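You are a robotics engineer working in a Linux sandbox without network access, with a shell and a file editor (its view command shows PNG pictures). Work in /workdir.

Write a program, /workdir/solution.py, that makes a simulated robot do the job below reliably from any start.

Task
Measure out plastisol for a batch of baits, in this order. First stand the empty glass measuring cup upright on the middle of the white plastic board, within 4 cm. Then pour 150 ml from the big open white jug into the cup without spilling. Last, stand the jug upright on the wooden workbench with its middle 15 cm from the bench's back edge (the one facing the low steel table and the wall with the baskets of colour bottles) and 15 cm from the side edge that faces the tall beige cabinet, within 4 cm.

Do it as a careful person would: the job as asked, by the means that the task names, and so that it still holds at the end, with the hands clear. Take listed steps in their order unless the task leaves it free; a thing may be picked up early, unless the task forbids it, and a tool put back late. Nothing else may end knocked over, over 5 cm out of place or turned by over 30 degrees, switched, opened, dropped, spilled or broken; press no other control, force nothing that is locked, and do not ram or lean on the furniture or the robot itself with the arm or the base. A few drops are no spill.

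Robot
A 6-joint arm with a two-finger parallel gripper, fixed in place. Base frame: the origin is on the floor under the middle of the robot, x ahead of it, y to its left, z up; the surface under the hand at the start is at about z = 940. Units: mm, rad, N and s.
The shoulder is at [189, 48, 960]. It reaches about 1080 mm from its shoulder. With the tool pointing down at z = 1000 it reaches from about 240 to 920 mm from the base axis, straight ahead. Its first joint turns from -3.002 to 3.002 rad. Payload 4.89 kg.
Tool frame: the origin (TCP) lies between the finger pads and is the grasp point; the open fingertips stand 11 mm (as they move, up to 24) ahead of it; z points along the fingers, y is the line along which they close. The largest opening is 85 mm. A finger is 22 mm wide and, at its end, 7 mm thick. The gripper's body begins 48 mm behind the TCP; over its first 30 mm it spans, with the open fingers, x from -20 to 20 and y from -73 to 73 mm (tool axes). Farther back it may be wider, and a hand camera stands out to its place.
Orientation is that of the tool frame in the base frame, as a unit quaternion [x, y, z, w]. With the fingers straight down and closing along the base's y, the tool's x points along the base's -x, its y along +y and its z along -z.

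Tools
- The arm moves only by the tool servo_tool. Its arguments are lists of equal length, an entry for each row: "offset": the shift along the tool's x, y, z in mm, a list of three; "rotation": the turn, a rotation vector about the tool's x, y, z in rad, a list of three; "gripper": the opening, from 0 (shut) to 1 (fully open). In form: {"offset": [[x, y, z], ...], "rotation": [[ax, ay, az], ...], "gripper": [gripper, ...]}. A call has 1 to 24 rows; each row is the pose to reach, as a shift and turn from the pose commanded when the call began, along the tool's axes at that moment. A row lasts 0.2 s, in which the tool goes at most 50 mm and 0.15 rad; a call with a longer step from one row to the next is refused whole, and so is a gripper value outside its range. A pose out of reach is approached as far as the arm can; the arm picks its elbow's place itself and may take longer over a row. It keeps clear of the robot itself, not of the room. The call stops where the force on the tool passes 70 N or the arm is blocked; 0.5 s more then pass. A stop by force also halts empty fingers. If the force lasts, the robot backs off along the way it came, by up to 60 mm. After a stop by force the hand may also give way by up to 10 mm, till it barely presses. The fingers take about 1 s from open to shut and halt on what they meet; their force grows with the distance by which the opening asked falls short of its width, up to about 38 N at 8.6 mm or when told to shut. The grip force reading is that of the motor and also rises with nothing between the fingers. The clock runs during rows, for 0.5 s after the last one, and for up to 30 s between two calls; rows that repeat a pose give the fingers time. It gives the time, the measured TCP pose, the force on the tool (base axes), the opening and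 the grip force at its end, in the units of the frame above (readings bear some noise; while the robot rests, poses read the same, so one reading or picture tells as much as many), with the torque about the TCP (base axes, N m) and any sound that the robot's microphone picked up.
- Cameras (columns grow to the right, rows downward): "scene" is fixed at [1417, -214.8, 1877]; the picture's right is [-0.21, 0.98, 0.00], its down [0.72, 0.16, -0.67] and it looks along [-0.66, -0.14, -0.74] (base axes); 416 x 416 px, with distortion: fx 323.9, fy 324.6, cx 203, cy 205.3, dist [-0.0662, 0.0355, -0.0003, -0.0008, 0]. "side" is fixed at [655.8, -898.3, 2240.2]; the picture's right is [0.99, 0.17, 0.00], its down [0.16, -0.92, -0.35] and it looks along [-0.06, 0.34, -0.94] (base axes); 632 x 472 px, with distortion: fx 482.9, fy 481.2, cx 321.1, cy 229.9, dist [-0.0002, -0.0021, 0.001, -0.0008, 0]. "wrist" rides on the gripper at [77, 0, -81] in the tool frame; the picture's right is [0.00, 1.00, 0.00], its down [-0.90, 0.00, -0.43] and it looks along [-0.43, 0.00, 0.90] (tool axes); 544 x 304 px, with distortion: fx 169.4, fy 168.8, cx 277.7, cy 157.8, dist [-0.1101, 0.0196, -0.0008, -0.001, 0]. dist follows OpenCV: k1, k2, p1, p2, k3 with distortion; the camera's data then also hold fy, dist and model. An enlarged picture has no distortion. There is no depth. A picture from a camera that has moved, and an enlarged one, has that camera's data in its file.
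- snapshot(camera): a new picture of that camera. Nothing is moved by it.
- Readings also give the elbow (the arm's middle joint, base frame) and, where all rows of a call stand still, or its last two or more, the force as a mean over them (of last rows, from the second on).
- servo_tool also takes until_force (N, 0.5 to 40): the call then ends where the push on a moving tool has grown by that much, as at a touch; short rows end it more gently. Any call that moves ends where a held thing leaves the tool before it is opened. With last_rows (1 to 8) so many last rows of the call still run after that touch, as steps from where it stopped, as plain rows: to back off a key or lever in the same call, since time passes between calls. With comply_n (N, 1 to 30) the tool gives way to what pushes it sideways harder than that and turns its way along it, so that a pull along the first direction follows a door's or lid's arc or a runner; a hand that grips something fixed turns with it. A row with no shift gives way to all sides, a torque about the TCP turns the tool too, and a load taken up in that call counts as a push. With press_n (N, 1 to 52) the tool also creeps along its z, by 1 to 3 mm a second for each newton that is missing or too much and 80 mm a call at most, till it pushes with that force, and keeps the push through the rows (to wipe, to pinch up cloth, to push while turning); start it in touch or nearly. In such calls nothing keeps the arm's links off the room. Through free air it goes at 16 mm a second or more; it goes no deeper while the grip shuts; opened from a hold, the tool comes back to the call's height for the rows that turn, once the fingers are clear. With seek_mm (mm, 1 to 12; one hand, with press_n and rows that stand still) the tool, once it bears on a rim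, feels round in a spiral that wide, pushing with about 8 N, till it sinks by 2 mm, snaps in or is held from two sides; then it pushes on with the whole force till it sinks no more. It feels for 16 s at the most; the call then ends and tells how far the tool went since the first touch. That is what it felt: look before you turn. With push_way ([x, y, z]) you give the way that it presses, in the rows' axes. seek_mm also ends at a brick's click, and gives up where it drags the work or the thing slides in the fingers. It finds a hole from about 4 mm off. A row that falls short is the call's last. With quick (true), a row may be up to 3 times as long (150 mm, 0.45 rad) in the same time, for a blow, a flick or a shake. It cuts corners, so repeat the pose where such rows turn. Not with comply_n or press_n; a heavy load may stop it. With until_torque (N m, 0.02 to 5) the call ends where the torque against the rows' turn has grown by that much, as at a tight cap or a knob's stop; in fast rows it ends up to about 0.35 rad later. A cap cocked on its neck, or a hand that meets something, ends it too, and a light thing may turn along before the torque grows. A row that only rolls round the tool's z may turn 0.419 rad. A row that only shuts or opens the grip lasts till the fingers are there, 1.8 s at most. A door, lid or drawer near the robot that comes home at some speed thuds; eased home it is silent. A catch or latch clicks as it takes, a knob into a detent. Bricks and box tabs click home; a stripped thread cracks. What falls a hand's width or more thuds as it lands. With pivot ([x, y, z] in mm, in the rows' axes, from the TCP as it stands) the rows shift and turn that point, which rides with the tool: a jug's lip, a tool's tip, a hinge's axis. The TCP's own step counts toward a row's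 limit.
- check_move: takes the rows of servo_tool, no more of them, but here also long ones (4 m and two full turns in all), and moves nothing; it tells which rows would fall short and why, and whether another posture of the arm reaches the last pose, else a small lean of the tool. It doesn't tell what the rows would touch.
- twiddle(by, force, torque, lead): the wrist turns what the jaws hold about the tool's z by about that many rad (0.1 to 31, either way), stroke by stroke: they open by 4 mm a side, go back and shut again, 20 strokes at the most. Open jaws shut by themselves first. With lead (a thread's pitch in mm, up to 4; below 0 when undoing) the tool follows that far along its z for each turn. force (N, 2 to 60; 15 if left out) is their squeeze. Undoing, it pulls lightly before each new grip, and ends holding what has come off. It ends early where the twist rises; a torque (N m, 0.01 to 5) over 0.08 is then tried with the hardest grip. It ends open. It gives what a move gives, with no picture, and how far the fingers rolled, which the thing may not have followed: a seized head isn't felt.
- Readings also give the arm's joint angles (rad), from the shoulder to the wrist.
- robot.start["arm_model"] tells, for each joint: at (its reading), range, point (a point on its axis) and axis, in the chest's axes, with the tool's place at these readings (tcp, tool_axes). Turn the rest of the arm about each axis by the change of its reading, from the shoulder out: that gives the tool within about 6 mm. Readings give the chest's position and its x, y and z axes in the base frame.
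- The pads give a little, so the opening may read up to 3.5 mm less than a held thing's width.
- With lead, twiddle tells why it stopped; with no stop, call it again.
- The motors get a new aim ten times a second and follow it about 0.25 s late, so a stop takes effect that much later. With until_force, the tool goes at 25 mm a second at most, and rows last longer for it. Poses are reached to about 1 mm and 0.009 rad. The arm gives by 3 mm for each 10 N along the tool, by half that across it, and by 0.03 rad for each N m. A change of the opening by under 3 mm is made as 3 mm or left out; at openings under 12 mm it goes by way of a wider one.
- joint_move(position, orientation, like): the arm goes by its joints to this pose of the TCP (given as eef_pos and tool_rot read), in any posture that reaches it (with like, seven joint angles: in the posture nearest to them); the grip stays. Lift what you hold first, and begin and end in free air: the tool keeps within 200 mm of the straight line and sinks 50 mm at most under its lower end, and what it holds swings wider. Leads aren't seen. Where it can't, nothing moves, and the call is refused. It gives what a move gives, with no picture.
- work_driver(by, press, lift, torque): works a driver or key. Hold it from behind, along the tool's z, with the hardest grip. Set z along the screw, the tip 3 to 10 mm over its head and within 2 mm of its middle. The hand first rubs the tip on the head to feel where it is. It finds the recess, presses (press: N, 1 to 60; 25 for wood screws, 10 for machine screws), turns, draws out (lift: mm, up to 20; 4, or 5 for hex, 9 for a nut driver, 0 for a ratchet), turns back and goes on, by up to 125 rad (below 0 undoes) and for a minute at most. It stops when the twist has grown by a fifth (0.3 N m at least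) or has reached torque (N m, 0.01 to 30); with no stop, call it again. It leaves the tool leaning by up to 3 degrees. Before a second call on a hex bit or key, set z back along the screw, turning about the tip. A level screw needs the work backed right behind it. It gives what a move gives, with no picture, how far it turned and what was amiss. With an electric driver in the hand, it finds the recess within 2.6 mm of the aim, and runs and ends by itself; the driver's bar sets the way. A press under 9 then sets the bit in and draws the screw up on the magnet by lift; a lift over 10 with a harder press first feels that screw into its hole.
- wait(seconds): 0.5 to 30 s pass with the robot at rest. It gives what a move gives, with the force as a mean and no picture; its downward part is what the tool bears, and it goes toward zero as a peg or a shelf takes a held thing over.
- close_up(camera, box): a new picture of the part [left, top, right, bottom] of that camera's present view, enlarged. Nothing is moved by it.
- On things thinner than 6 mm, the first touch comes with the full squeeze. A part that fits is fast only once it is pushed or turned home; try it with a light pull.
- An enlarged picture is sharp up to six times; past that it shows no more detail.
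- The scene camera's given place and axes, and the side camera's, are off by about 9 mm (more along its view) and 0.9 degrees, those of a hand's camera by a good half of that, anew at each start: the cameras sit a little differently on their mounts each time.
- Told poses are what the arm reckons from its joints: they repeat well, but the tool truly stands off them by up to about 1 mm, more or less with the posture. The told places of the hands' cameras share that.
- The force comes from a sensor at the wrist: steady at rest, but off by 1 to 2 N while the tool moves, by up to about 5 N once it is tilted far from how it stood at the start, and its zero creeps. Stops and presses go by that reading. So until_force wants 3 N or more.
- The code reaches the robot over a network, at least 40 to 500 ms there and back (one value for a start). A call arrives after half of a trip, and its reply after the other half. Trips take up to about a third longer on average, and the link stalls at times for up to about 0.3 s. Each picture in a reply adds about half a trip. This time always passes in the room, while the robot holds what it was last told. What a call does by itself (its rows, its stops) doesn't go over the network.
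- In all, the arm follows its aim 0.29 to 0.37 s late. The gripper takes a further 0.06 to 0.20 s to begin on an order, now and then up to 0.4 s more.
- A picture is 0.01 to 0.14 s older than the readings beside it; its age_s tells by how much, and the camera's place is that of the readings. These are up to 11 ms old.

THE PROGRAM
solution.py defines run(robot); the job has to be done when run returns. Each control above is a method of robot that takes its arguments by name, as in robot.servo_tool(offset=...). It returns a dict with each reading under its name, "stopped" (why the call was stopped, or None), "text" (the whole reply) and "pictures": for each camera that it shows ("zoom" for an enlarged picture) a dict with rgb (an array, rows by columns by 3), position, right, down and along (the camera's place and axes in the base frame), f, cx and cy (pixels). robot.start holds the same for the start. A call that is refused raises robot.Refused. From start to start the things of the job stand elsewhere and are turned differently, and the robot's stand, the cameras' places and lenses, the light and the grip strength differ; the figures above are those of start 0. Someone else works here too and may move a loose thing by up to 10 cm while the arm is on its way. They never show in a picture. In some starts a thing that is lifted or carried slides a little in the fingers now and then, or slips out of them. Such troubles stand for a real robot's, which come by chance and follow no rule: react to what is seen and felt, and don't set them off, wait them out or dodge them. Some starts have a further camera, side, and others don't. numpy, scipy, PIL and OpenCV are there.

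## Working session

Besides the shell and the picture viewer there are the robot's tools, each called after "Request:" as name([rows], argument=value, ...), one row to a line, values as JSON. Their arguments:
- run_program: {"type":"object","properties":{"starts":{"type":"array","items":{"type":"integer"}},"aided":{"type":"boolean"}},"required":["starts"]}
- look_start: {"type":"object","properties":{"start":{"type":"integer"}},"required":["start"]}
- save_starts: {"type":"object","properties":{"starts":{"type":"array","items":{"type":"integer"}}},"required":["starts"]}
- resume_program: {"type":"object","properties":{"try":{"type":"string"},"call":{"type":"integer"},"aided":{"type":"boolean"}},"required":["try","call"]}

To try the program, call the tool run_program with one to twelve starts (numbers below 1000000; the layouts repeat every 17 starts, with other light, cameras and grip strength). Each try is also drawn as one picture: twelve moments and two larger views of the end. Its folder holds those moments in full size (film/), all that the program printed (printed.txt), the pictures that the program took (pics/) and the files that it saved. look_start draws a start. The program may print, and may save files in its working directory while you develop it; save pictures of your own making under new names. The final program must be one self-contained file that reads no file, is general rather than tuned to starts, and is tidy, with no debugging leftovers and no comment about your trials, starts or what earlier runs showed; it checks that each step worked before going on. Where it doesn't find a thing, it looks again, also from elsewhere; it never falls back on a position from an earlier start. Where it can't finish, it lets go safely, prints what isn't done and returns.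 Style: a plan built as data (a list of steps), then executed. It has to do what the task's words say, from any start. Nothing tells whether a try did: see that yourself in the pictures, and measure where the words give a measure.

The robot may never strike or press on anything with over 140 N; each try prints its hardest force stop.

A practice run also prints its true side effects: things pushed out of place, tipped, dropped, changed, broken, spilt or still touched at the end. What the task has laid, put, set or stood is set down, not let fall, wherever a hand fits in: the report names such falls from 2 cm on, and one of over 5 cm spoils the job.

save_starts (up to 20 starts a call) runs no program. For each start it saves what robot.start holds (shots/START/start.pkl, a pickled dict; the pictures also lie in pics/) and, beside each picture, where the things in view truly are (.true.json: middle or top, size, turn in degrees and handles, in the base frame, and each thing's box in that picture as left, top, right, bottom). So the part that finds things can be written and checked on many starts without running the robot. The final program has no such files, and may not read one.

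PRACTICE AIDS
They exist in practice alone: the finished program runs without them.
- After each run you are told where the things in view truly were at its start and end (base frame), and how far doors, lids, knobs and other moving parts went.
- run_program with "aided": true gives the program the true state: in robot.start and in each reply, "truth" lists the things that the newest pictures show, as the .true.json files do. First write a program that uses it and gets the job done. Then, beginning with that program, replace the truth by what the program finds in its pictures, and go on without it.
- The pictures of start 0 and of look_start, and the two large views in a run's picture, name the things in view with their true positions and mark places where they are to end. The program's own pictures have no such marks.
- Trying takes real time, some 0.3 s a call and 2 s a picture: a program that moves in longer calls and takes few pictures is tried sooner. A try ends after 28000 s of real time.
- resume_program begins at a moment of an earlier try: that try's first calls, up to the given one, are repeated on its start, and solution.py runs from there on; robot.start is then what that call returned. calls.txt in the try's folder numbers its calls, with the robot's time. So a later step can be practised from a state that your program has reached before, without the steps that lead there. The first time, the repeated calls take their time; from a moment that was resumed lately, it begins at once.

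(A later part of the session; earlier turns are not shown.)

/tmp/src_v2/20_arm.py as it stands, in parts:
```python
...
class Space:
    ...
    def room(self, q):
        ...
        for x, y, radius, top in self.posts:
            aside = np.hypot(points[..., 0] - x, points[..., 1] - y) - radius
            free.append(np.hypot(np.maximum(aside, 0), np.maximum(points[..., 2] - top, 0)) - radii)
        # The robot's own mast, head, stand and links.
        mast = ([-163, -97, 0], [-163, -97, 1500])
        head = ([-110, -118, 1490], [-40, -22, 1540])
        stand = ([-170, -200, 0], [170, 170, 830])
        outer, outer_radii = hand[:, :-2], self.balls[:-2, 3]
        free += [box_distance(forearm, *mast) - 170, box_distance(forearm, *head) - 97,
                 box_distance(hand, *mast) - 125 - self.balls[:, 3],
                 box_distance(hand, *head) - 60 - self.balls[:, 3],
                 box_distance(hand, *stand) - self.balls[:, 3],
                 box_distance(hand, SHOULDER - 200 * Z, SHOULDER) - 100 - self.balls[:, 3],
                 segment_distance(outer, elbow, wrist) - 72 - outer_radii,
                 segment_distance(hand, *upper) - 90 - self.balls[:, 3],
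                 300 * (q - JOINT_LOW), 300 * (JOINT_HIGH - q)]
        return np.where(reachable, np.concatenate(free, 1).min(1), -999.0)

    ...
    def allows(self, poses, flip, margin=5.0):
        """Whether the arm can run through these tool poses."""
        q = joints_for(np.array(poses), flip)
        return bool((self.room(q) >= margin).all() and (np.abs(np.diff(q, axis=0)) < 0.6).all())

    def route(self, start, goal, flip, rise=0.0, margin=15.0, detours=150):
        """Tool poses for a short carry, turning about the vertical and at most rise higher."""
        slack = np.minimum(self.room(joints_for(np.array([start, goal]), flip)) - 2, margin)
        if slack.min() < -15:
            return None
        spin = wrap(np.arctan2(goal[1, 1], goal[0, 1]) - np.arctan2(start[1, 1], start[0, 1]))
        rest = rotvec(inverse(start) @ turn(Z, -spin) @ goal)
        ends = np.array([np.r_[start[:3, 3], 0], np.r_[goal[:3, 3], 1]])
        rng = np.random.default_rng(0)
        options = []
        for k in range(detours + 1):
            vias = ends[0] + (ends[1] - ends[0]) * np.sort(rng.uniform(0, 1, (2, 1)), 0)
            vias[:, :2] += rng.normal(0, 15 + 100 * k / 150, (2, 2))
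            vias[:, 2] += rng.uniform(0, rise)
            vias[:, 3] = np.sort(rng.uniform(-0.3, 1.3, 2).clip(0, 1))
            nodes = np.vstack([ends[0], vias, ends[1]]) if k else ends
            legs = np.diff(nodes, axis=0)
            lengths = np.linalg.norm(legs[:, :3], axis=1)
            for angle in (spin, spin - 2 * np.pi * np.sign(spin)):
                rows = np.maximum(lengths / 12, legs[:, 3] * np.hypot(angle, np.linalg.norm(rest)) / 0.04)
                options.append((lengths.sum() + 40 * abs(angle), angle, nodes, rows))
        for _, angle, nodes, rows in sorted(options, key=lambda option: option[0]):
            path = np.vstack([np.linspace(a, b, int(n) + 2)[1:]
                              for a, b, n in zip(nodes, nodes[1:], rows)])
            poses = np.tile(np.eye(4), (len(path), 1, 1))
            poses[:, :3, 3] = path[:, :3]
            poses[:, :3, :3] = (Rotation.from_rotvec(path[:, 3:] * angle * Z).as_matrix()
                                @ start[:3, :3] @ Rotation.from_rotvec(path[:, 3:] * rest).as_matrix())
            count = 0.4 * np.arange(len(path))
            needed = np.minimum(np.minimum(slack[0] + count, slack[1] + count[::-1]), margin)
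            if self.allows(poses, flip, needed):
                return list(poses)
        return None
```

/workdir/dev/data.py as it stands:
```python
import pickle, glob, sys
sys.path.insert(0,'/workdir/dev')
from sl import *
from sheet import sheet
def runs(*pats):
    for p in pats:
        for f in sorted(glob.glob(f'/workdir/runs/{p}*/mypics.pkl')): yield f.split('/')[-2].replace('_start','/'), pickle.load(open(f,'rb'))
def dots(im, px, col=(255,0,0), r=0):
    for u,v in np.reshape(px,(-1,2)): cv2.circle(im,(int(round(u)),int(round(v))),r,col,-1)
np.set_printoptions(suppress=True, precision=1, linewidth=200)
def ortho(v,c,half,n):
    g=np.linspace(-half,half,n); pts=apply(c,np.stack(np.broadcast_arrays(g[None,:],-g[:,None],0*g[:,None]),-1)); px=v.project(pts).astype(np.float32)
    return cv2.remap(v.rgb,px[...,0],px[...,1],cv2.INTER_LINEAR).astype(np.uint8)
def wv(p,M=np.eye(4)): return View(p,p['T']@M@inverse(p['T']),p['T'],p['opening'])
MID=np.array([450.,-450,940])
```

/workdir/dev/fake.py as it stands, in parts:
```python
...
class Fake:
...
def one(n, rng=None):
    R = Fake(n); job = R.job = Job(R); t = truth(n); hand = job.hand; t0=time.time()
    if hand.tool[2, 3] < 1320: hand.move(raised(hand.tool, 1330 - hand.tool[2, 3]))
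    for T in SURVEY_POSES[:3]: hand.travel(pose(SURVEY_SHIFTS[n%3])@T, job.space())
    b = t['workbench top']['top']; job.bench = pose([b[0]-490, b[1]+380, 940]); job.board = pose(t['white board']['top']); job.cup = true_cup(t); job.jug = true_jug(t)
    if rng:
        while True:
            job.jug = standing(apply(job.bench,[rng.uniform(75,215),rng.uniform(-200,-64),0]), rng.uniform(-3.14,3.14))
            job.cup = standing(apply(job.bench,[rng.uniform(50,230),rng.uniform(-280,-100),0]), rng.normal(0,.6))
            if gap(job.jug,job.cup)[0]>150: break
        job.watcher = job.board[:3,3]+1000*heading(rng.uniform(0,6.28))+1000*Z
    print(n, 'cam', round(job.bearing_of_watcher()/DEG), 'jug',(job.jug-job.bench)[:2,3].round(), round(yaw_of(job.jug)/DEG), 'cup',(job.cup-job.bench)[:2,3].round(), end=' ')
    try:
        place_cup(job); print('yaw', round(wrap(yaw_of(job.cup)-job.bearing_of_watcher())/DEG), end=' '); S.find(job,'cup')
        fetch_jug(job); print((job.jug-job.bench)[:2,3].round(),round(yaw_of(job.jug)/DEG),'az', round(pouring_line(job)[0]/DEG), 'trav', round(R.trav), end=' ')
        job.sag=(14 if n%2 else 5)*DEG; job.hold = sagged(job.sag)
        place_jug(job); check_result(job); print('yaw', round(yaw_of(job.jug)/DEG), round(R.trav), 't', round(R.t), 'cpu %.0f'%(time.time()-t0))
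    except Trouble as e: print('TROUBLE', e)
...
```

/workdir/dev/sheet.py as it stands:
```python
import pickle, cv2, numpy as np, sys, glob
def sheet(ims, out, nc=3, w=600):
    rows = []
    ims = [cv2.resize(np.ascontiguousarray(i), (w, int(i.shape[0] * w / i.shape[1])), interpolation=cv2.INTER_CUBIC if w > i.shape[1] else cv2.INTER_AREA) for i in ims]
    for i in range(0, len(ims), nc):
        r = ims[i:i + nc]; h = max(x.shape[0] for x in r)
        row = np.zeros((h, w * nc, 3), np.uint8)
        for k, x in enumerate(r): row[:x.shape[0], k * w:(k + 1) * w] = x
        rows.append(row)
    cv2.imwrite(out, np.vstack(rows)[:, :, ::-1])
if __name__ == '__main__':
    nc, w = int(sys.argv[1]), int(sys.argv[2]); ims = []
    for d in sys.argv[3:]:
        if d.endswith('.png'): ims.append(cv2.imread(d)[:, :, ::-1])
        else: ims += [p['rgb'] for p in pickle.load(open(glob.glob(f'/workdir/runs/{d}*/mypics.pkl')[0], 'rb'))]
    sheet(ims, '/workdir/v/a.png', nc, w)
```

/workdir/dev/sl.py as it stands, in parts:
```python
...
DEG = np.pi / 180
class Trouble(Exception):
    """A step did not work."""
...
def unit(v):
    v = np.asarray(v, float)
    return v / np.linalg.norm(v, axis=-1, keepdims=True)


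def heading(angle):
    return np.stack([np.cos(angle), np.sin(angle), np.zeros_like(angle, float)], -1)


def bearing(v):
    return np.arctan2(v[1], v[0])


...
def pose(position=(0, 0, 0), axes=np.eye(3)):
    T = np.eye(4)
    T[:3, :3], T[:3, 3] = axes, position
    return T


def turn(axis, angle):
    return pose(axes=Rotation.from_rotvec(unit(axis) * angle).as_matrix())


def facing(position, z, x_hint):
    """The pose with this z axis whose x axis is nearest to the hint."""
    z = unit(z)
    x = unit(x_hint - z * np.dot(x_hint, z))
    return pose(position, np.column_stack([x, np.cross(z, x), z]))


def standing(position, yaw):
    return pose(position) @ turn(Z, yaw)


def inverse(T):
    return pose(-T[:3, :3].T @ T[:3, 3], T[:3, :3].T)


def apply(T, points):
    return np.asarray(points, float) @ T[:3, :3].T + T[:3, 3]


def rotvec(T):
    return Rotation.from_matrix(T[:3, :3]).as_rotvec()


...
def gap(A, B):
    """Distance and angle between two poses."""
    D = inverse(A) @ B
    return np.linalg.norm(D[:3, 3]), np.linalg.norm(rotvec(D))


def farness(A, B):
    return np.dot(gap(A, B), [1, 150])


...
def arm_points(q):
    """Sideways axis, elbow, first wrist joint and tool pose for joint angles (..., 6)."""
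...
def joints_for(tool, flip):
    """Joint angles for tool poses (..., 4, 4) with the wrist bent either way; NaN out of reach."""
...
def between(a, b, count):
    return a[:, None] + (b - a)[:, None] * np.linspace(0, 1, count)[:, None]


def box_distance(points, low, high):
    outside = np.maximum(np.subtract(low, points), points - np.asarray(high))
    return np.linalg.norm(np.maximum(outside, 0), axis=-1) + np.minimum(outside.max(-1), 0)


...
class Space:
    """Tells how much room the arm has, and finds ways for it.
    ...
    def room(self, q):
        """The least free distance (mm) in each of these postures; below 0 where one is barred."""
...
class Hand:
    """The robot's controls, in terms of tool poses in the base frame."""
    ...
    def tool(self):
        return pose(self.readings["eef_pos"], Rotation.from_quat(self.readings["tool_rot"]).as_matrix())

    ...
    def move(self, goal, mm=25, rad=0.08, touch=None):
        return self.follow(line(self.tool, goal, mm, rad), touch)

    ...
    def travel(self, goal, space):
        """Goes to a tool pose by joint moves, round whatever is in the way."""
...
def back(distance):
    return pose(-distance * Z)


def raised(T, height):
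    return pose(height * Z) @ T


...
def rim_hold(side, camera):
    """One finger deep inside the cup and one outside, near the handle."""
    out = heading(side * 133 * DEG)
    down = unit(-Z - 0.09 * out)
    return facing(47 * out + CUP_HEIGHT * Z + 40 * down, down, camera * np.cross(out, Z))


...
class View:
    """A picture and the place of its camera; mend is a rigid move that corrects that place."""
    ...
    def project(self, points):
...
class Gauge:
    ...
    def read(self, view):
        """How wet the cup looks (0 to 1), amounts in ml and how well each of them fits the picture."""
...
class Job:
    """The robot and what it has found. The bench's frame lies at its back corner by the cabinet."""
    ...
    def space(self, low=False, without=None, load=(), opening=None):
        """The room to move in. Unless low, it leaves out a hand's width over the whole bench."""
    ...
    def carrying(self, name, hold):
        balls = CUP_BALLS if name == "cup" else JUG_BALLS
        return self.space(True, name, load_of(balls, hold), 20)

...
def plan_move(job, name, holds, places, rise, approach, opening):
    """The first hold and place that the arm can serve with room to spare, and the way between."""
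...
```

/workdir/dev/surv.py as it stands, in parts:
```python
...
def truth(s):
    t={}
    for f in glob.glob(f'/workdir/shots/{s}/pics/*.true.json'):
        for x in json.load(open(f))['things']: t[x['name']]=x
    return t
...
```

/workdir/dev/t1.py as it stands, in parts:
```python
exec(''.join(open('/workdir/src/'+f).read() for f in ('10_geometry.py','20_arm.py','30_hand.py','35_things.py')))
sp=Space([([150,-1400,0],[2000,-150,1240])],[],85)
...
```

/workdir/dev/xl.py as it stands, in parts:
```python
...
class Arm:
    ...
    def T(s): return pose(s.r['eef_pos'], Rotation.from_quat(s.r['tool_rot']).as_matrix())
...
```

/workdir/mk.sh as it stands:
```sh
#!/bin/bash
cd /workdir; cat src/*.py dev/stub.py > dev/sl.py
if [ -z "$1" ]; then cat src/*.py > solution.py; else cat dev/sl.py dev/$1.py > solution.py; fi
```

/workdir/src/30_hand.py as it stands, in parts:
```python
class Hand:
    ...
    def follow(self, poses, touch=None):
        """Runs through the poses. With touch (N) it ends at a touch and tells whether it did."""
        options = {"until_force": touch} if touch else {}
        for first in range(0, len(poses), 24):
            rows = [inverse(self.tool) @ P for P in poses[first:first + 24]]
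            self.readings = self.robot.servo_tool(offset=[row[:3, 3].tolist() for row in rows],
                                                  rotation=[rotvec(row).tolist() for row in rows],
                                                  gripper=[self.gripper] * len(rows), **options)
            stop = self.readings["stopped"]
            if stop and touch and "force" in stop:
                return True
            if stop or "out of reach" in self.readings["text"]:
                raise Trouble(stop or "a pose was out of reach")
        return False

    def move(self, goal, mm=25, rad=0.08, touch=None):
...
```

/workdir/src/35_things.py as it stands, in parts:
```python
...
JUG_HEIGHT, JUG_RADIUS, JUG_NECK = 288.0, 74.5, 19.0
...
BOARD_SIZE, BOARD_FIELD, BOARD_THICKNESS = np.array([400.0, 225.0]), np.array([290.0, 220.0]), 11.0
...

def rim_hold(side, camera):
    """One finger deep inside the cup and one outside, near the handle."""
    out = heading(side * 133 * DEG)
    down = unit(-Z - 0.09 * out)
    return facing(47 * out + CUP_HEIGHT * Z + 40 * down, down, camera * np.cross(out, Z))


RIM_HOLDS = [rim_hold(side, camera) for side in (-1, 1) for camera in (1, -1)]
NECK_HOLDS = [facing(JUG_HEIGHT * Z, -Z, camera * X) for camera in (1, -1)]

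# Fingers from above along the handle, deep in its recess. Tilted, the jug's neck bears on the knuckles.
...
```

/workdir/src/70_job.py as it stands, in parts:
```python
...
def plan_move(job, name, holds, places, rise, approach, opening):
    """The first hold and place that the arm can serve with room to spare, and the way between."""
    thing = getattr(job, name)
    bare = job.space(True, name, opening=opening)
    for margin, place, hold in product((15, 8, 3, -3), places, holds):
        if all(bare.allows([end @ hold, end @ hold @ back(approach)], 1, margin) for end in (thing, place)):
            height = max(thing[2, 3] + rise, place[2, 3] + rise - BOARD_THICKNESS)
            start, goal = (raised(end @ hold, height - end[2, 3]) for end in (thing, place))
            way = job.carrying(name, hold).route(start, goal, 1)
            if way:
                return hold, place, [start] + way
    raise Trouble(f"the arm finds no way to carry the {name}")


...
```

Request:
save_starts(starts=[100,101,102,103,104,105,106,107,108,109,110,111,112,113,114,115,116,117,118,119])

```text
shots/100: start.pkl, pics/000_scene.true.json, pics/000_wrist.true.json, pics/000_side.true.json
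shots/101: start.pkl, pics/000_scene.true.json, pics/000_wrist.true.json, pics/000_side.true.json
shots/102: start.pkl, pics/000_scene.true.json, pics/000_wrist.true.json, pics/000_side.true.json
shots/103: start.pkl, pics/000_scene.true.json, pics/000_wrist.true.json, pics/000_side.true.json
shots/104: start.pkl, pics/000_scene.true.json, pics/000_wrist.true.json, pics/000_side.true.json
shots/105: start.pkl, pics/000_scene.true.json, pics/000_wrist.true.json, pics/000_side.true.json
shots/106: start.pkl, pics/000_scene.true.json, pics/000_wrist.true.json, pics/000_side.true.json
shots/107: start.pkl, pics/000_scene.true.json, pics/000_wrist.true.json, pics/000_side.true.json
shots/108: start.pkl, pics/000_scene.true.json, pics/000_wrist.true.json, pics/000_side.true.json
shots/109: start.pkl, pics/000_scene.true.json, pics/000_wrist.true.json, pics/000_side.true.json
shots/110: start.pkl, pics/000_scene.true.json, pics/000_wrist.true.json, pics/000_side.true.json
shots/111: start.pkl, pics/000_scene.true.json, pics/000_wrist.true.json, pics/000_side.true.json
shots/112: start.pkl, pics/000_scene.true.json, pics/000_wrist.true.json, pics/000_side.true.json
shots/113: start.pkl, pics/000_scene.true.json, pics/000_wrist.true.json, pics/000_side.true.json
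shots/114: start.pkl, pics/000_scene.true.json, pics/000_wrist.true.json, pics/000_side.true.json
shots/115: start.pkl, pics/000_scene.true.json, pics/000_wrist.true.json, pics/000_side.true.json
shots/116: start.pkl, pics/000_scene.true.json, pics/000_wrist.true.json, pics/000_side.true.json
shots/117: start.pkl, pics/000_scene.true.json, pics/000_wrist.true.json, pics/000_side.true.json
shots/118: start.pkl, pics/000_scene.true.json, pics/000_wrist.true.json, pics/000_side.true.json
shots/119: start.pkl, pics/000_scene.true.json, pics/000_wrist.true.json, pics/000_side.true.json
```

Request:
save_starts(starts=[120,121,122,123,124,125,126,127,128,129,130,131,132,133,134,135,136,137,138,139])

```text
shots/120: start.pkl, pics/000_scene.true.json, pics/000_wrist.true.json, pics/000_side.true.json
shots/121: start.pkl, pics/000_scene.true.json, pics/000_wrist.true.json, pics/000_side.true.json
shots/122: start.pkl, pics/000_scene.true.json, pics/000_wrist.true.json, pics/000_side.true.json
shots/123: start.pkl, pics/000_scene.true.json, pics/000_wrist.true.json, pics/000_side.true.json
shots/124: start.pkl, pics/000_scene.true.json, pics/000_wrist.true.json, pics/000_side.true.json
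shots/125: start.pkl, pics/000_scene.true.json, pics/000_wrist.true.json, pics/000_side.true.json
shots/126: start.pkl, pics/000_scene.true.json, pics/000_wrist.true.json, pics/000_side.true.json
shots/127: start.pkl, pics/000_scene.true.json, pics/000_wrist.true.json, pics/000_side.true.json
shots/128: start.pkl, pics/000_scene.true.json, pics/000_wrist.true.json, pics/000_side.true.json
shots/129: start.pkl, pics/000_scene.true.json, pics/000_wrist.true.json, pics/000_side.true.json
shots/130: start.pkl, pics/000_scene.true.json, pics/000_wrist.true.json, pics/000_side.true.json
shots/131: start.pkl, pics/000_scene.true.json, pics/000_wrist.true.json, pics/000_side.true.json
shots/132: start.pkl, pics/000_scene.true.json, pics/000_wrist.true.json, pics/000_side.true.json
shots/133: start.pkl, pics/000_scene.true.json, pics/000_wrist.true.json, pics/000_side.true.json
shots/134: start.pkl, pics/000_scene.true.json, pics/000_wrist.true.json, pics/000_side.true.json
shots/135: start.pkl, pics/000_scene.true.json, pics/000_wrist.true.json, pics/000_side.true.json
shots/136: start.pkl, pics/000_scene.true.json, pics/000_wrist.true.json, pics/000_side.true.json
shots/137: start.pkl, pics/000_scene.true.json, pics/000_wrist.true.json, pics/000_side.true.json
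shots/138: start.pkl, pics/000_scene.true.json, pics/000_wrist.true.json, pics/000_side.true.json
shots/139: start.pkl, pics/000_scene.true.json, pics/000_wrist.true.json, pics/000_side.true.json
```

```bash
cd /workdir; ./mk.sh d3; cd dev; cat > t6.py <<'E'
from data import *
from surv import truth
for n in range(int(sys.argv[1]),int(sys.argv[2])):
    s=pickle.load(open(f'/workdir/shots/{n}/start.pkl','rb')); t=truth(n); b=np.array(t['white board']['top']); v=View(s['pictures']['scene']); d=v.eye-b
    print(n,'az %.0f el %.0f d %.0f'%(bearing(d)/DEG,np.arcsin(unit(d)[2])/DEG,np.linalg.norm(d)),(v.project(b)/[v.width,v.height]).round(1),'S' if 'side' in s['pictures'] else '',end=' | ')
E
python t6.py 100 140
```

```text
100 az -66 el 43 d 1348 [0.6 0.6] S | 101 az -124 el 33 d 1380 [0.6 0.4] S | 102 az -26 el 42 d 1258 [0.6 0.6] S | 103 az -120 el 41 d 1364 [0.6 0.3] S | 104 az -147 el 47 d 1376 [0.6 0.3] S | 105 az 11 el 64 d 1230 [0.5 0.5] S | 106 az -135 el 37 d 1402 [0.7 0.4] S | 107 az -144 el 50 d 1363 [0.6 0.3] S | 108 az -89 el 50 d 1387 [0.6 0.5] S | 109 az 2 el 55 d 1204 [0.5 0.5] S | 110 az -73 el 37 d 1351 [0.6 0.6] S | 111 az -38 el 40 d 1255 [0.6 0.6] S | 112 az -87 el 52 d 1358 [0.6 0.5] S | 113 az -134 el 46 d 1365 [0.7 0.4] S | 114 az -82 el 32 d 1358 [0.6 0.5] S | 115 az -120 el 33 d 1699 [0.6 0.4] S | 116 az 7 el 51 d 1203 [0.5 0.5] S | 117 az -119 el 40 d 1394 [0.6 0.4] S | 118 az -114 el 35 d 1739 [0.6 0.4] S | 119 az -38 el 44 d 1298 [0.6 0.6] S | 120 az -158 el 54 d 1355 [0.6 0.3] S | 121 az -92 el 44 d 1758 [0.6 0.5] S | 122 az 77 el 65 d 1182 [0.4 0.6] S | 123 az -10 el 41 d 1200 [0.5 0.6] S | 124 az 2 el 40 d 1158 [0.5 0.5] S | 125 az -144 el 50 d 1350 [0.6 0.3] S | 126 az 4 el 53 d 1563 [0.5 0.6] S | 127 az -136 el 33 d 1691 [0.6 0.4] S | 128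 az 101 el 67 d 1173 [0.4 0.6] S | 129 az -151 el 38 d 1684 [0.6 0.4] S | 130 az -138 el 45 d 1358 [0.6 0.4] S | 131 az -128 el 34 d 1351 [0.6 0.4] S | 132 az -91 el 53 d 1387 [0.6 0.5] S | 133 az -28 el 58 d 1635 [0.6 0.6] S | 134 az -84 el 51 d 1734 [0.6 0.5] S | 135 az -117 el 47 d 1369 [0.6 0.4] S | 136 az -13 el 51 d 1250 [0.7 0.8] S | 137 az -11 el 61 d 1277 [0.5 0.6] S | 138 az -99 el 51 d 1412 [0.6 0.4] S | 139 az -10 el 51 d 1227 [0.6 0.5] S | 
```

```bash
cd /workdir; cat > dev/e21.py <<'E'
def run(robot):
    hand = Hand(robot); np.set_printoptions(suppress=True, precision=2); sp = Space([], [], 62)
    hand.move(raised(hand.tool, 1340 - hand.tool[2, 3])); hand.travel(facing([380, -480, 1340], -Z, -X), sp)
    def ok(T):
        D = inverse(hand.tool) @ T; r = robot.check_move(offset=[D[:3, 3].tolist()], rotation=[rotvec(D).tolist()], gripper=[0.7]); return 'every row' in r['text']
    Q = []
    for z in (1020, 1110, 1170, 1228, 1290, 1350, 1410):
        out = []
        for a in (100, 115, 130, 145, 160, 175):
            lo, hi = 0, 384; f = lambda d: facing(np.array([380, -480, z]) + d * heading(a * DEG), -Z, -X)
            for k in range(7):
                d = (lo + hi) / 2
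                if ok(f(d)): lo = d
                else: hi = d
            q = joints_for(f(lo), 1); out.append((round(lo), round(sp.room(q)[0]))); Q.append((lo, q))
        print(z, out)
    pickle.dump(Q, open('Q.pkl', 'wb'))
E
./mk.sh e21
```

```text
(no output)
```

Request:
run_program(starts=[34,37,41], aided=true)

```text
start 34: the program ran to its end; ended at 45 s after 296 calls; force stops 0; side effects: none; picture: runs/045_start34/film.png
truly, at the start (base frame, mm): measuring cup middle [270.0, -500.0, 998.0], turned 0.0 degrees; white board top [680.0, -372.0, 950.0], turned 0.0 degrees; plastisol jug middle [261.0, -314.0, 1084.0], turned 4.0 degrees; workbench top top [670.0, -630.0, 940.0], turned 0.0 degrees
truly, at the end (base frame, mm): measuring cup middle [270.0, -500.0, 998.0], turned 0.0 degrees; white board top [680.0, -372.0, 950.0], turned 0.0 degrees; plastisol jug middle [261.0, -314.0, 1084.0], turned 4.0 degrees; workbench top top [670.0, -630.0, 940.0], turned 0.0 degrees; lime stonefly middle [510.0, -645.0, 948.0]
1020 [(381, 65), (381, 2), (381, -5), (381, -24), (306, 18), (357, 2)]
1110 [(381, 65), (381, 17), (381, 11), (381, -24), (306, 18), (354, 2)]
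1170 [(381, 57), (381, 33), (378, 16), (333, 2), (309, 14), (351, 4)]
1228 [(381, 32), (381, 15), (255, 22), (234, 16), (255, 3), (306, -6)]
1290 [(381, 12), (222, 24), (186, 25), (186, 18), (201, 8), (240, 1)]
1350 [(381, 2), (381, 7), (201, 15), (171, 17), (168, 15), (204, 6)]
1410 [(381, -2), (381, 11), (249, 6), (165, 20), (159, 21), (195, 15)]

start 37: the program ran to its end; ended at 52 s after 296 calls; force stops 0; side effects: none; picture: runs/045_start37/film.png
truly, at the start (base frame, mm): measuring cup middle [370.0, -550.0, 998.0], turned 0.0 degrees; white board top [780.0, -422.0, 950.0], turned 0.0 degrees; plastisol jug middle [394.0, -376.0, 1084.0], turned 7.0 degrees; workbench top top [770.0, -680.0, 940.0], turned 0.0 degrees
truly, at the end (base frame, mm): measuring cup middle [370.0, -550.0, 998.0], turned 0.0 degrees; white board top [780.0, -422.0, 950.0], turned 0.0 degrees; plastisol jug middle [394.0, -376.0, 1084.0], turned 7.0 degrees; workbench top top [770.0, -680.0, 940.0], turned 0.0 degrees
1020 [(381, 65), (381, 2), (381, -5), (381, -24), (309, 17), (354, 3)]
1110 [(381, 65), (381, 17), (381, 11), (381, -24), (309, 17), (351, 4)]
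1170 [(381, 57), (381, 33), (381, 17), (351, -5), (309, 14), (351, 4)]
1228 [(381, 32), (381, 15), (270, 16), (249, 9), (264, 1), (306, -6)]
1290 [(381, 12), (237, 23), (201, 22), (198, 15), (207, 6), (237, 2)]
1350 [(381, 2), (228, 15), (198, 16), (186, 14), (195, 7), (237, -6)]
1410 [(381, -2), (381, 11), (252, 5), (168, 18), (177, 14), (219, 5)]

start 41: the program ran to its end; ended at 17 s after 296 calls; force stops 0; side effects: none; picture: runs/045_start41/film.png
truly, at the start (base frame, mm): measuring cup middle [270.0, -450.0, 998.0], turned 0.0 degrees; white board top [680.0, -322.0, 950.0], turned 0.0 degrees; plastisol jug middle [287.0, -286.0, 1084.0], turned 17.0 degrees; workbench top top [670.0, -580.0, 940.0], turned 0.0 degrees; black stonefly middle [289.0, -656.0, 947.0], turned 50.0 degrees; black stonefly middle [301.0, -695.0, 947.0], turned 55.0 degrees; brown stonefly middle [342.0, -650.0, 947.0], turned 170.0 degrees
truly, at the end (base frame, mm): measuring cup middle [270.0, -450.0, 998.0], turned 0.0 degrees; white board top [680.0, -322.0, 950.0], turned 0.0 degrees; plastisol jug middle [287.0, -286.0, 1084.0], turned 17.0 degrees; workbench top top [670.0, -580.0, 940.0], turned 0.0 degrees; brown stonefly middle [342.0, -650.0, 947.0], turned 170.0 degrees; lime stonefly middle [510.0, -595.0, 948.0]; brown stonefly middle [384.0, -658.0, 947.0], turned 150.0 degrees; lime stonefly middle [507.0, -626.0, 948.0]; black stonefly middle [289.0, -656.0, 947.0], turned 50.0 degrees; lime stonefly middle [507.0, -654.0, 948.0]
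1020 [(381, 65), (381, 2), (381, -5), (381, -24), (306, 18), (357, 2)]
1110 [(381, 65), (381, 17), (381, 11), (381, -24), (309, 17), (354, 2)]
1170 [(381, 57), (381, 33), (381, 17), (339, -1), (309, 14), (354, 2)]
1228 [(381, 32), (381, 15), (261, 20), (240, 13), (258, 2), (303, -5)]
1290 [(381, 12), (225, 23), (195, 23), (192, 16), (204, 7), (240, 1)]
1350 [(381, 2), (255, 12), (207, 14), (174, 17), (174, 13), (213, 3)]
1410 [(381, -2), (381, 11), (258, 5), (165, 20), (165, 19), (207, 10)]
```

```bash
cd /workdir/dev; cat > t7.py <<'E'
from data import *
Q=[q for f in glob.glob('../runs/045*/Q.pkl') for d,q in pickle.load(open(f,'rb')) if d<375]
Q+=[joints_for(facing([x,y,z],-Z,X),1) for x,y,z in ((200,-338,1228),(262,-262,1228),(200,-386,1258),(262,-313,1258),(320,-241,1258),(262,-334,1288),(320,-262,1288),(262,-344,1330),(320,-269,1330))]
Q=np.array(Q); s,e,w,T=arm_points(Q); hi=T[:,2,3]>1200; F=between(e,w,9)
head=([-110, -118, 1490], [-40, -22, 1540]); print(np.sort(box_distance(F,*head).min(1)[hi]).round())
r=optimize.least_squares(lambda v:(np.linalg.norm(F-v[:3],axis=-1)-np.r_[[0]*8,v[4]]).min(1)[hi]-v[3],[-70,-70,1515,170,5]); print(r.x,r.fun.max(),r.fun.min())
print(Q[~hi].round(2)[:6], T[~hi,:3,3][:6])
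E
python t7.py
```

```text
[ 91.  91.  91.  92.  98.  98.  98.  99.  99. 100. 100. 102. 102. 102. 103. 103. 103. 104. 104. 105. 106. 107. 109. 110. 110. 111. 111. 111. 112. 112. 112. 112. 112. 113. 113. 113. 113. 113. 114.
 114. 115. 115. 116. 116. 117. 117. 117. 118. 118. 119. 119. 120. 120. 120. 121. 121. 122. 122. 124. 126. 128. 131.]
[-134.5  -22.8 1398.7  194.9  -20.1] 7.941161407127737 -11.248146684268505
[[-1.9 -0.3  2.1  1.8  1.6 -1.9]
 [-1.9 -0.1  2.   1.9  1.6 -1.9]
 [-1.9 -0.3  1.9  1.6  1.6 -1.9]
 [-1.9 -0.1  1.8  1.6  1.6 -1.9]
 [-1.9 -0.6  1.9  1.3  1.6 -1.9]
 [-1.9 -0.3  1.8  1.4  1.6 -1.9]] [[  89.6 -374.3 1020. ]
 [  27.3 -449.1 1020. ]
 [  89.6 -374.3 1110. ]
 [  30.3 -449.4 1110. ]
 [  92.5 -278.7 1170. ]
 [  89.6 -374.3 1170. ]]
```

```bash
cd /workdir; cat > dev/ed.py <<'E'
def sub(f, a, b):
    f='/workdir/'+(f if '/' in f else 'src/'+f); s=open(f).read(); assert s.count(a)==1, (f,s.count(a),a); open(f,'w').write(s.replace(a,b))
E
cd dev; python - <<'E'
from ed import sub
sub('20_arm.py','''box_distance(forearm, *mast) - 170, box_distance(forearm, *head) - 97,''','''box_distance(forearm, *mast) - 170,
                 box_distance(forearm, *head) - [97, 97, 97, 105, 120, 130, 130, 130, 130],''')
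sub('35_things.py','''NECK_HOLDS = [facing(JUG_HEIGHT * Z, -Z, camera * X) for camera in (1, -1)]''','''NECK_HOLDS = [facing((JUG_HEIGHT + 6 * abs(lean)) * Z - 10 * lean * X, lean * X - Z, camera * X)
              for lean in (0, 0.3, -0.3) for camera in (1, -1)]''')
sub('30_hand.py','''        for first in range(0, len(poses), 24):
            rows = [inverse(self.tool) @ P for P in poses[first:first + 24]]
''','''        hitches = 0
        while poses:
            rows = [inverse(self.tool) @ P for P in poses[:24]]
''')
sub('30_hand.py','''            if stop or "out of reach" in self.readings["text"]:
                raise Trouble(stop or "a pose was out of reach")
        return False
''','''            if stop:
                raise Trouble(stop)
            passed = len(rows)
            if "out of reach" in self.readings["text"]:
                # Where the wrist is stretched, a row may fall just short, which ends the call.
                miss, passed = min((farness(self.tool, P), k + 1) for k, P in enumerate(poses[:24]))
                hitches += 1
                if miss > 14 or hitches > 2:
                    raise Trouble("a pose was out of reach")
            poses = poses[passed:]
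        return False
''')
E
cd ..; ./mk.sh d3; cd dev; cat >> t7.py <<'E'
print(np.sort(Space([],[],62).room(Q[hi])).round())
E
python t7.py | tail -2; timeout 280 python fake.py | cut -c1-150 | awk '{print $1,$(NF-12),$(NF-11),$(NF-8),$(NF-7),$(NF-5),$(NF-4),$NF}' | tr '\n' '|'; timeout 280 python fake.py 100
```

```text
[-32. -32. -32. -31. -31. -30. -24. -23. -22. -22. -22. -21. -21. -20. -19. -19. -17. -17. -17. -17. -17. -15. -15. -14. -14. -13. -11. -11. -10.  -9.  -9.  -9.  -8.  -7.  -7.  -7.  -5.  -4.  -3.
  -3.  -3.  -3.  -2.  -1.  -1.  -0.   0.   1.   1.   1.   2.   6.   6.   7.   8.   8.  12.  12.  13.  13.  14.  17.]
0 -210.] -178 trav 33 -135 80 1|1 -120.] -170 trav 31 -150 77 2|2 -120.] -164 trav 32 -165 75 1|3 -120.] -165 trav 34 180 80 2|4 -120.] -164 trav 31 -165 73 2|5 -120.] -171 trav 31 -165 77 2|6 -120.] -170 trav 31 -150 74 2|7 -240.] -177 trav 29 -135 75 2|8 -120.] -164 trav 32 -165 76 2|9 -240.] -177 trav 29 -135 75 2|10 -120.] -164 trav 31 -165 74 2|11 -120.] -170 trav 30 -150 74 2|12 -240.] -177 trav 30 -120 76 2|13 -120.] -169 trav 31 -135 79 2|14 -210.] -178 trav 33 -150 80 2|15 -120.] -164 trav 30 -165 74 2|16 -120.] -170 trav 31 -150 74 2|17 -210.] -178 trav 30 -150 75 2|18 -120.] -170 trav 31 -150 75 2|19 -120.] -164 trav 31 -165 76 2|0 cam -148 jug [146. -82.] 56 cup [ 119. -263.] yaw 0 (neck)[ 210. -210.] -178 az 120 trav 31 yaw -135 77 t 140 cpu 2
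1 cam -70 jug [ 204. -130.] 18 cup [ 114. -275.] yaw 0 (neck)[ 210. -120.] -170 az 200 trav 30 yaw -150 74 t 139 cpu 2
2 cam -80 jug [ 200. -123.] 177 cup [  94. -260.] yaw -90 [ 200. -123.] 177 az 190 trav 30 yaw -165 71 t 107 cpu 6
3 cam -28 jug [136. -69.] -69 cup [  70. -234.] yaw -90 (neck)[ 210. -120.] -165 az 225 trav 29 yaw 180 71 t 128 cpu 2
4 cam -95 jug [ 192. -106.] -102 cup [  73. -212.] TROUBLE the arm finds no way to carry the cup
5 cam -114 jug [158. -83.] 127 cup [ 108. -252.] yaw 0 (neck)[ 210. -120.] -171 az 155 trav 31 yaw -165 76 t 131 cpu 2
6 cam -173 jug [ 212. -179.] -74 cup [  59. -152.] TROUBLE the arm finds no way to carry the cup
7 cam 15 jug [133. -65.] -120 cup [ 197. -239.] yaw 0 (neck)[ 210. -240.] -177 az 105 trav 33 yaw -135 83 t 132 cpu 2
8 cam 133 jug [174. -84.] -154 cup [ 158. -261.] yaw 60 [174. -84.] -154 az 225 trav 29 yaw -165 69 t 99 cpu 1
9 cam 78 jug [ 78. -96.] 93 cup [  78. -276.] yaw 0 (neck)[ 210. -240.] -177 az 170 trav 30 yaw -135 77 t 128 cpu 2
10 cam 35 jug [108. -86.] -42 cup [  94. -269.] yaw 0 (neck)[ 210. -120.] -164 az 125 trav 32 yaw -165 75 t 146 cpu 2
11 cam 28 jug [187. -68.] -91 cup [  86. -219.] yaw 180 (neck)[ 210. -120.] -170 az 120 trav 32 yaw -150 78 t 141 cpu 3
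12 cam -62 jug [ 91. -85.] 107 cup [  53. -266.] yaw 0 (neck)[ 210. -240.] -177 az 210 trav 29 yaw -120 74 t 134 cpu 1
13 cam 153 jug [ 80. -81.] -145 cup [ 176. -211.] yaw 0 (neck)[ 210. -120.] -169 az 225 trav 29 yaw -135 75 t 124 cpu 1
14 cam 12 jug [ 78. -94.] 172 cup [  54. -279.] yaw 0 (neck)[ 210. -210.] -178 az 105 trav 33 yaw -135 80 t 122 cpu 2
15 cam -135 jug [ 173. -118.] 16 cup [ 198. -280.] yaw 0 (neck)[ 210. -120.] -164 az 135 trav 31 yaw -165 76 t 132 cpu 2
16 cam 108 jug [ 99. -81.] 165 cup [ 221. -189.] yaw 45 (neck)[ 210. -120.] -170 az 200 trav 30 yaw -150 72 t 123 cpu 1
17 cam 171 jug [ 75. -80.] 144 cup [ 202. -160.] TROUBLE the arm finds no way to carry the cup
18 cam -118 jug [205. -72.] -80 cup [  89. -185.] yaw -30 (neck)[ 210. -120.] -170 az 150 trav 31 yaw -150 74 t 138 cpu 3
19 cam 41 jug [ 211. -129.] -39 cup [  69. -181.] TROUBLE the arm finds no way to carry the cup
```

```bash
cd /workdir/dev; python - <<'E'
from ed import sub
sub('20_arm.py','[97, 97, 97, 105, 120, 130, 130, 130, 130]','[97, 97, 97, 100, 112, 120, 120, 120, 120]')
E
cd ..; ./mk.sh d3; cd dev; cat > t8.py <<'E'
from fake import *
for n,j,jy,c in ((4,(192,-106),-102,(73,-212)),(6,(212,-179),-74,(59,-152)),(17,(75,-80),144,(202,-160)),(19,(211,-129),-39,(69,-181))):
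  R=Fake(n); job=R.job=Job(R); t=truth(n); b = t['workbench top']['top']; job.bench = pose([b[0]-490, b[1]+380, 940]); job.board = pose(t['white board']['top'])
  job.cup=job.bench@standing([*c,0],0); job.jug=job.bench@standing([*j,0],jy*DEG); bare=job.space(True,'cup',opening=38); print(n,job.bench[:2,3],gap(job.cup,job.jug)[0])
  for a in (-133,133,-90,90,-60,60):
    o=[]
    for cam in (1,-1):
      h=rim_hold(a/133,cam); o+=[[int(bare.room(joints_for(job.cup@h@back(b),1))[0]) for b in (0,85)]+[int(job.carrying('cup',h).room(joints_for(raised(job.cup@h,45),1))[0])]]
      try: plan_move(job,'cup',[h],[standing(job.board[:3,3],y*DEG) for y in range(-180,180,30)],45,85,38); o+=['ok']
      except Trouble: o+=['--']
    print('  ',a,o)
E
python t8.py
```

```text
4 [ 280. -250.] 159.3643623900902
   -133 [[43, 60, 19], '--', [43, 60, 19], '--']
   133 [[-8, 17, -5], '--', [29, 53, 19], '--']
   -90 [[43, 69, 19], 'ok', [43, 69, 19], 'ok']
   90 [[-32, -10, -21], '--', [-6, 19, 4], '--']
   -60 [[41, 64, 19], 'ok', [7, 34, 9], 'ok']
   60 [[-23, -17, -23], '--', [-23, -17, -23], '--']
6 [ 230. -250.] 155.36408851468863
   -133 [[43, 52, 14], '--', [38, 52, 14], '--']
   133 [[43, 63, 14], '--', [43, 63, 14], '--']
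   -90 [[13, 41, 14], '--', [-28, 0, -18], '--']
   90 [[1, 23, 3], 'ok', [36, 60, 14], '--']
   -60 [[-9, 17, 2], '--', [-32, -11, -26], '--']
   60 [[-32, -11, -20], '--', [4, 28, 12], '--']
17 [ 180. -250.] 150.0966355385756
   -133 [[-32, -9, -19], '--', [-9, 26, 0], '--']
   133 [[-26, -21, -26], '--', [-26, -21, -26], '--']
   -90 [[8, 57, 0], 'ok', [8, 59, 0], 'ok']
   90 [[-34, 3, 0], '--', [-34, -32, -32], '--']
   -60 [[16, 62, 0], 'ok', [16, 62, 0], 'ok']
   60 [[-37, 40, 0], '--', [-37, 6, -15], '--']
19 [ 280. -250.] 151.22169156572744
   -133 [[43, 53, 10], '--', [43, 53, 10], '--']
   133 [[18, 39, 10], '--', [43, 57, 10], '--']
   -90 [[43, 58, 10], '--', [14, 41, 10], '--']
   90 [[-32, -18, -24], '--', [0, 21, 9], '--']
   -60 [[10, 38, 10], '--', [-31, -2, -19], '--']
   60 [[-32, -11, -22], '--', [-16, 0, -1], '--']
```

```bash
cd /workdir/dev; python - <<'E'
from ed import sub
sub('20_arm.py','''    def route(self, start, goal, flip, rise=0.0, margin=15.0, detours=150):
        """Tool poses for a short carry, turning about the vertical and at most rise higher."""
''','''    def route(self, start, goal, flip, pivot=(0, 0, 0), rise=0.0, margin=15.0, detours=300):
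        """Tool poses for a short carry, at most rise higher, turning about the vertical through the pivot."""
''')
sub('20_arm.py','np.array([np.r_[start[:3, 3], 0], np.r_[goal[:3, 3], 1]])','np.array([np.r_[apply(start, pivot), 0], np.r_[apply(goal, pivot), 1]])')
sub('20_arm.py','rng.normal(0, 15 + 100 * k / 150, (2, 2))','rng.normal(0, min(15 + 0.7 * k, 100), (2, 2))')
sub('20_arm.py','''            count = 0.4 * np.arange(len(path))
''','''            poses = poses @ pose(np.negative(pivot))
            count = 0.4 * np.arange(len(path))
''')
sub('35_things.py','''def rim_hold(side, camera):
    """One finger deep inside the cup and one outside, near the handle."""
    out = heading(side * 133 * DEG)''','''def rim_hold(angle, camera):
    """One finger deep inside the cup and one outside, at this angle from the spout."""
    out = heading(angle)''')
sub('35_things.py','''RIM_HOLDS = [rim_hold(side, camera) for side in (-1, 1) for camera in (1, -1)]
NECK_HOLDS = [facing((JUG_HEIGHT + 6 * abs(lean)) * Z - 10 * lean * X, lean * X - Z, camera * X)
              for lean in (0, 0.3, -0.3) for camera in (1, -1)]''','''def neck_hold(lean, camera):
    """The fingers on both sides of the jug's neck, clear of the handle."""
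    return facing((JUG_HEIGHT + 6 * abs(lean)) * Z - 10 * lean * X, lean * X - Z, camera * X)


# Holds come in groups, the best first.
RIM_HOLDS = [[rim_hold(side * angle * DEG, camera) for side in (-1, 1) for camera in (1, -1)]
             for angle in (133, 95, 60)]
NECK_HOLDS = [[neck_hold(lean, camera) for lean in (0, 0.3, -0.3) for camera in (1, -1)]]''')
sub('70_job.py','''    for margin, place, hold in product((15, 8, 3, -3), places, holds):
        if all(bare.allows([end @ hold, end @ hold @ back(approach)], 1, margin) for end in (thing, place)):
            height = max(thing[2, 3] + rise, place[2, 3] + rise - BOARD_THICKNESS)
            start, goal = (raised(end @ hold, height - end[2, 3]) for end in (thing, place))
            way = job.carrying(name, hold).route(start, goal, 1)
            if way:
                return hold, place, [start] + way
''','''    for margins, group in product([(15, 8, 3), (-4,)], holds):
        failures = Counter()
        for margin, place, (number, hold) in product(margins, places, enumerate(group)):
            if failures[number] < 3 and all(bare.allows([end @ hold, end @ hold @ back(approach)], 1, margin)
                                            for end in (thing, place)):
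                height = max(thing[2, 3] + rise, place[2, 3] + rise - BOARD_THICKNESS)
                start, goal = (raised(end @ hold, height - end[2, 3]) for end in (thing, place))
                way = job.carrying(name, hold).route(start, goal, 1, inverse(hold)[:3, 3])
                if way:
                    return hold, place, [start] + way
                failures[number] += 1
''')
sub('dev/fake.py','''        while True:
            job.jug = standing(apply(job.bench,[rng.uniform(75,215),rng.uniform(-200,-64),0]), rng.uniform(-3.14,3.14))
            job.cup = standing(apply(job.bench,[rng.uniform(50,230),rng.uniform(-280,-100),0]), rng.normal(0,.6))
            if gap(job.jug,job.cup)[0]>150: break
''','''        j0,c0=job.jug,job.cup; which=rng.random()<.5
        while True:
            mv=rng.uniform(40,100)*heading(rng.uniform(0,6.28))
            job.jug=pose(mv*which)@j0@turn(Z,rng.normal(0,.3)); job.cup=pose(mv*(1-which))@c0@turn(Z,rng.normal(0,.3)); j,c=(job.jug-job.bench)[:2,3],(job.cup-job.bench)[:2,3]
            if gap(job.jug,job.cup)[0]>142 and 70<j[0]<222 and -255<j[1]<-60 and 50<c[0]<250 and -285<c[1]<-50: break
''')
E
cd ..; ./mk.sh d3; cd dev; (timeout 500 python fake.py 100 > /tmp/f1; timeout 200 python fake.py >/tmp/f0) & timeout 250 python fake.py 200 > /tmp/f2; timeout 250 python fake.py 300 > /tmp/f3;  wait; grep -hv "\[ 210. -120.\].*cpu [123]$" /tmp/f[0-3]
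```

```text
0 cam 12 jug [ 81. -64.] 4 cup [ 109. -250.] yaw 0 (neck)[ 210. -210.] -178 az 105 trav 33 yaw -135 80 t 139 cpu 1
7 cam -23 jug [107. -86.] 17 cup [ 109. -250.] yaw 0 (neck)[ 210. -210.] -177 az 225 trav 29 yaw -135 75 t 137 cpu 2
9 cam -46 jug [190. -81.] 165 cup [ 109. -250.] yaw 0 (neck)[ 210. -210.] -177 az 225 trav 29 yaw -135 75 t 129 cpu 2
12 cam -84 jug [189. -92.] -2 cup [ 109. -250.] yaw 0 (neck)[ 210. -210.] -177 az 185 trav 30 yaw -135 74 t 138 cpu 2
14 cam -3 jug [ 81. -73.] -10 cup [ 109. -250.] yaw 0 (neck)[ 210. -210.] -178 az 105 trav 33 yaw -135 80 t 139 cpu 2
17 cam -83 jug [ 81. -64.] 4 cup [ 109. -250.] yaw 0 (neck)[ 210. -210.] -178 az 185 trav 30 yaw -150 75 t 139 cpu 1
0 cam -151 jug [ 81. -64.] -7 cup [ 160. -256.] yaw 0 (neck)[ 210. -210.] -178 az 120 trav 31 yaw -135 77 t 140 cpu 2
7 cam -66 jug [107. -86.] 44 cup [  71. -227.] yaw 0 (neck)[ 210. -210.] -177 az 205 trav 29 yaw -135 75 t 135 cpu 2
9 cam 75 jug [190. -81.] 170 cup [ 208. -260.] yaw -15 (neck)[ 210. -210.] -177 az 165 trav 31 yaw -135 78 t 123 cpu 1
12 cam -100 jug [ 221. -154.] 1 cup [ 109. -250.] yaw -15 (neck)[ 210. -210.] -177 az 170 trav 31 yaw -105 80 t 145 cpu 3
14 cam -128 jug [ 81. -73.] 5 cup [  65. -230.] yaw 0 (neck)[ 210. -210.] -178 az 140 trav 31 yaw -135 77 t 143 cpu 1
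17 cam 109 jug [ 81. -64.] 31 cup [  70. -280.] yaw 0 (neck)[ 210. -210.] -178 az 200 trav 29 yaw -150 74 t 134 cpu 2
0 cam -162 jug [ 81. -64.] 9 cup [ 187. -235.] yaw 0 (neck)[ 210. -210.] -178 az 110 trav 32 yaw -135 79 t 137 cpu 1
7 cam 17 jug [ 169. -114.] 13 cup [ 109. -250.] yaw 0 (neck)[ 210. -210.] -177 az 105 trav 33 yaw -135 83 t 143 cpu 1
9 cam 155 jug [117. -88.] 151 cup [ 109. -250.] yaw 0 (neck)[ 210. -210.] -177 az 225 trav 29 yaw -135 75 t 132 cpu 1
12 cam 50 jug [189. -92.] 3 cup [  52. -244.] yaw 0 (neck)[ 210. -210.] -177 az 140 trav 31 yaw -135 77 t 138 cpu 2
14 cam -110 jug [168. -94.] -13 cup [ 109. -250.] yaw 0 (neck)[ 210. -210.] -178 az 160 trav 31 yaw -135 76 t 140 cpu 2
17 cam -91 jug [ 81. -64.] 32 cup [ 147. -262.] yaw 0 (neck)[ 210. -210.] -178 az 180 trav 30 yaw -150 75 t 134 cpu 2
0 cam -129 jug [ 81. -64.] 11 cup [ 155. -248.] yaw 0 (neck)[ 210. -210.] -178 az 140 trav 31 yaw -135 77 t 141 cpu 1
7 cam 8 jug [107. -86.] 38 cup [  69. -275.] yaw 0 (neck)[ 210. -210.] -177 az 105 trav 33 yaw -135 83 t 140 cpu 2
9 cam 74 jug [114. -94.] 151 cup [ 109. -250.] yaw 0 (neck)[ 210. -210.] -177 az 165 trav 31 yaw -135 78 t 128 cpu 2
12 cam 90 jug [189. -92.] 0 cup [  52. -273.] yaw 0 (neck)[ 210. -210.] -177 az 180 trav 30 yaw -105 79 t 139 cpu 2
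14 cam 111 jug [ 81. -73.] 2 cup [  70. -274.] yaw 0 (neck)[ 210. -210.] -178 az 200 trav 29 yaw -135 73 t 139 cpu 1
17 cam 115 jug [ 81. -64.] 15 cup [ 161. -255.] yaw 0 (neck)[ 210. -210.] -178 az 205 trav 29 yaw -150 74 t 138 cpu 2
```

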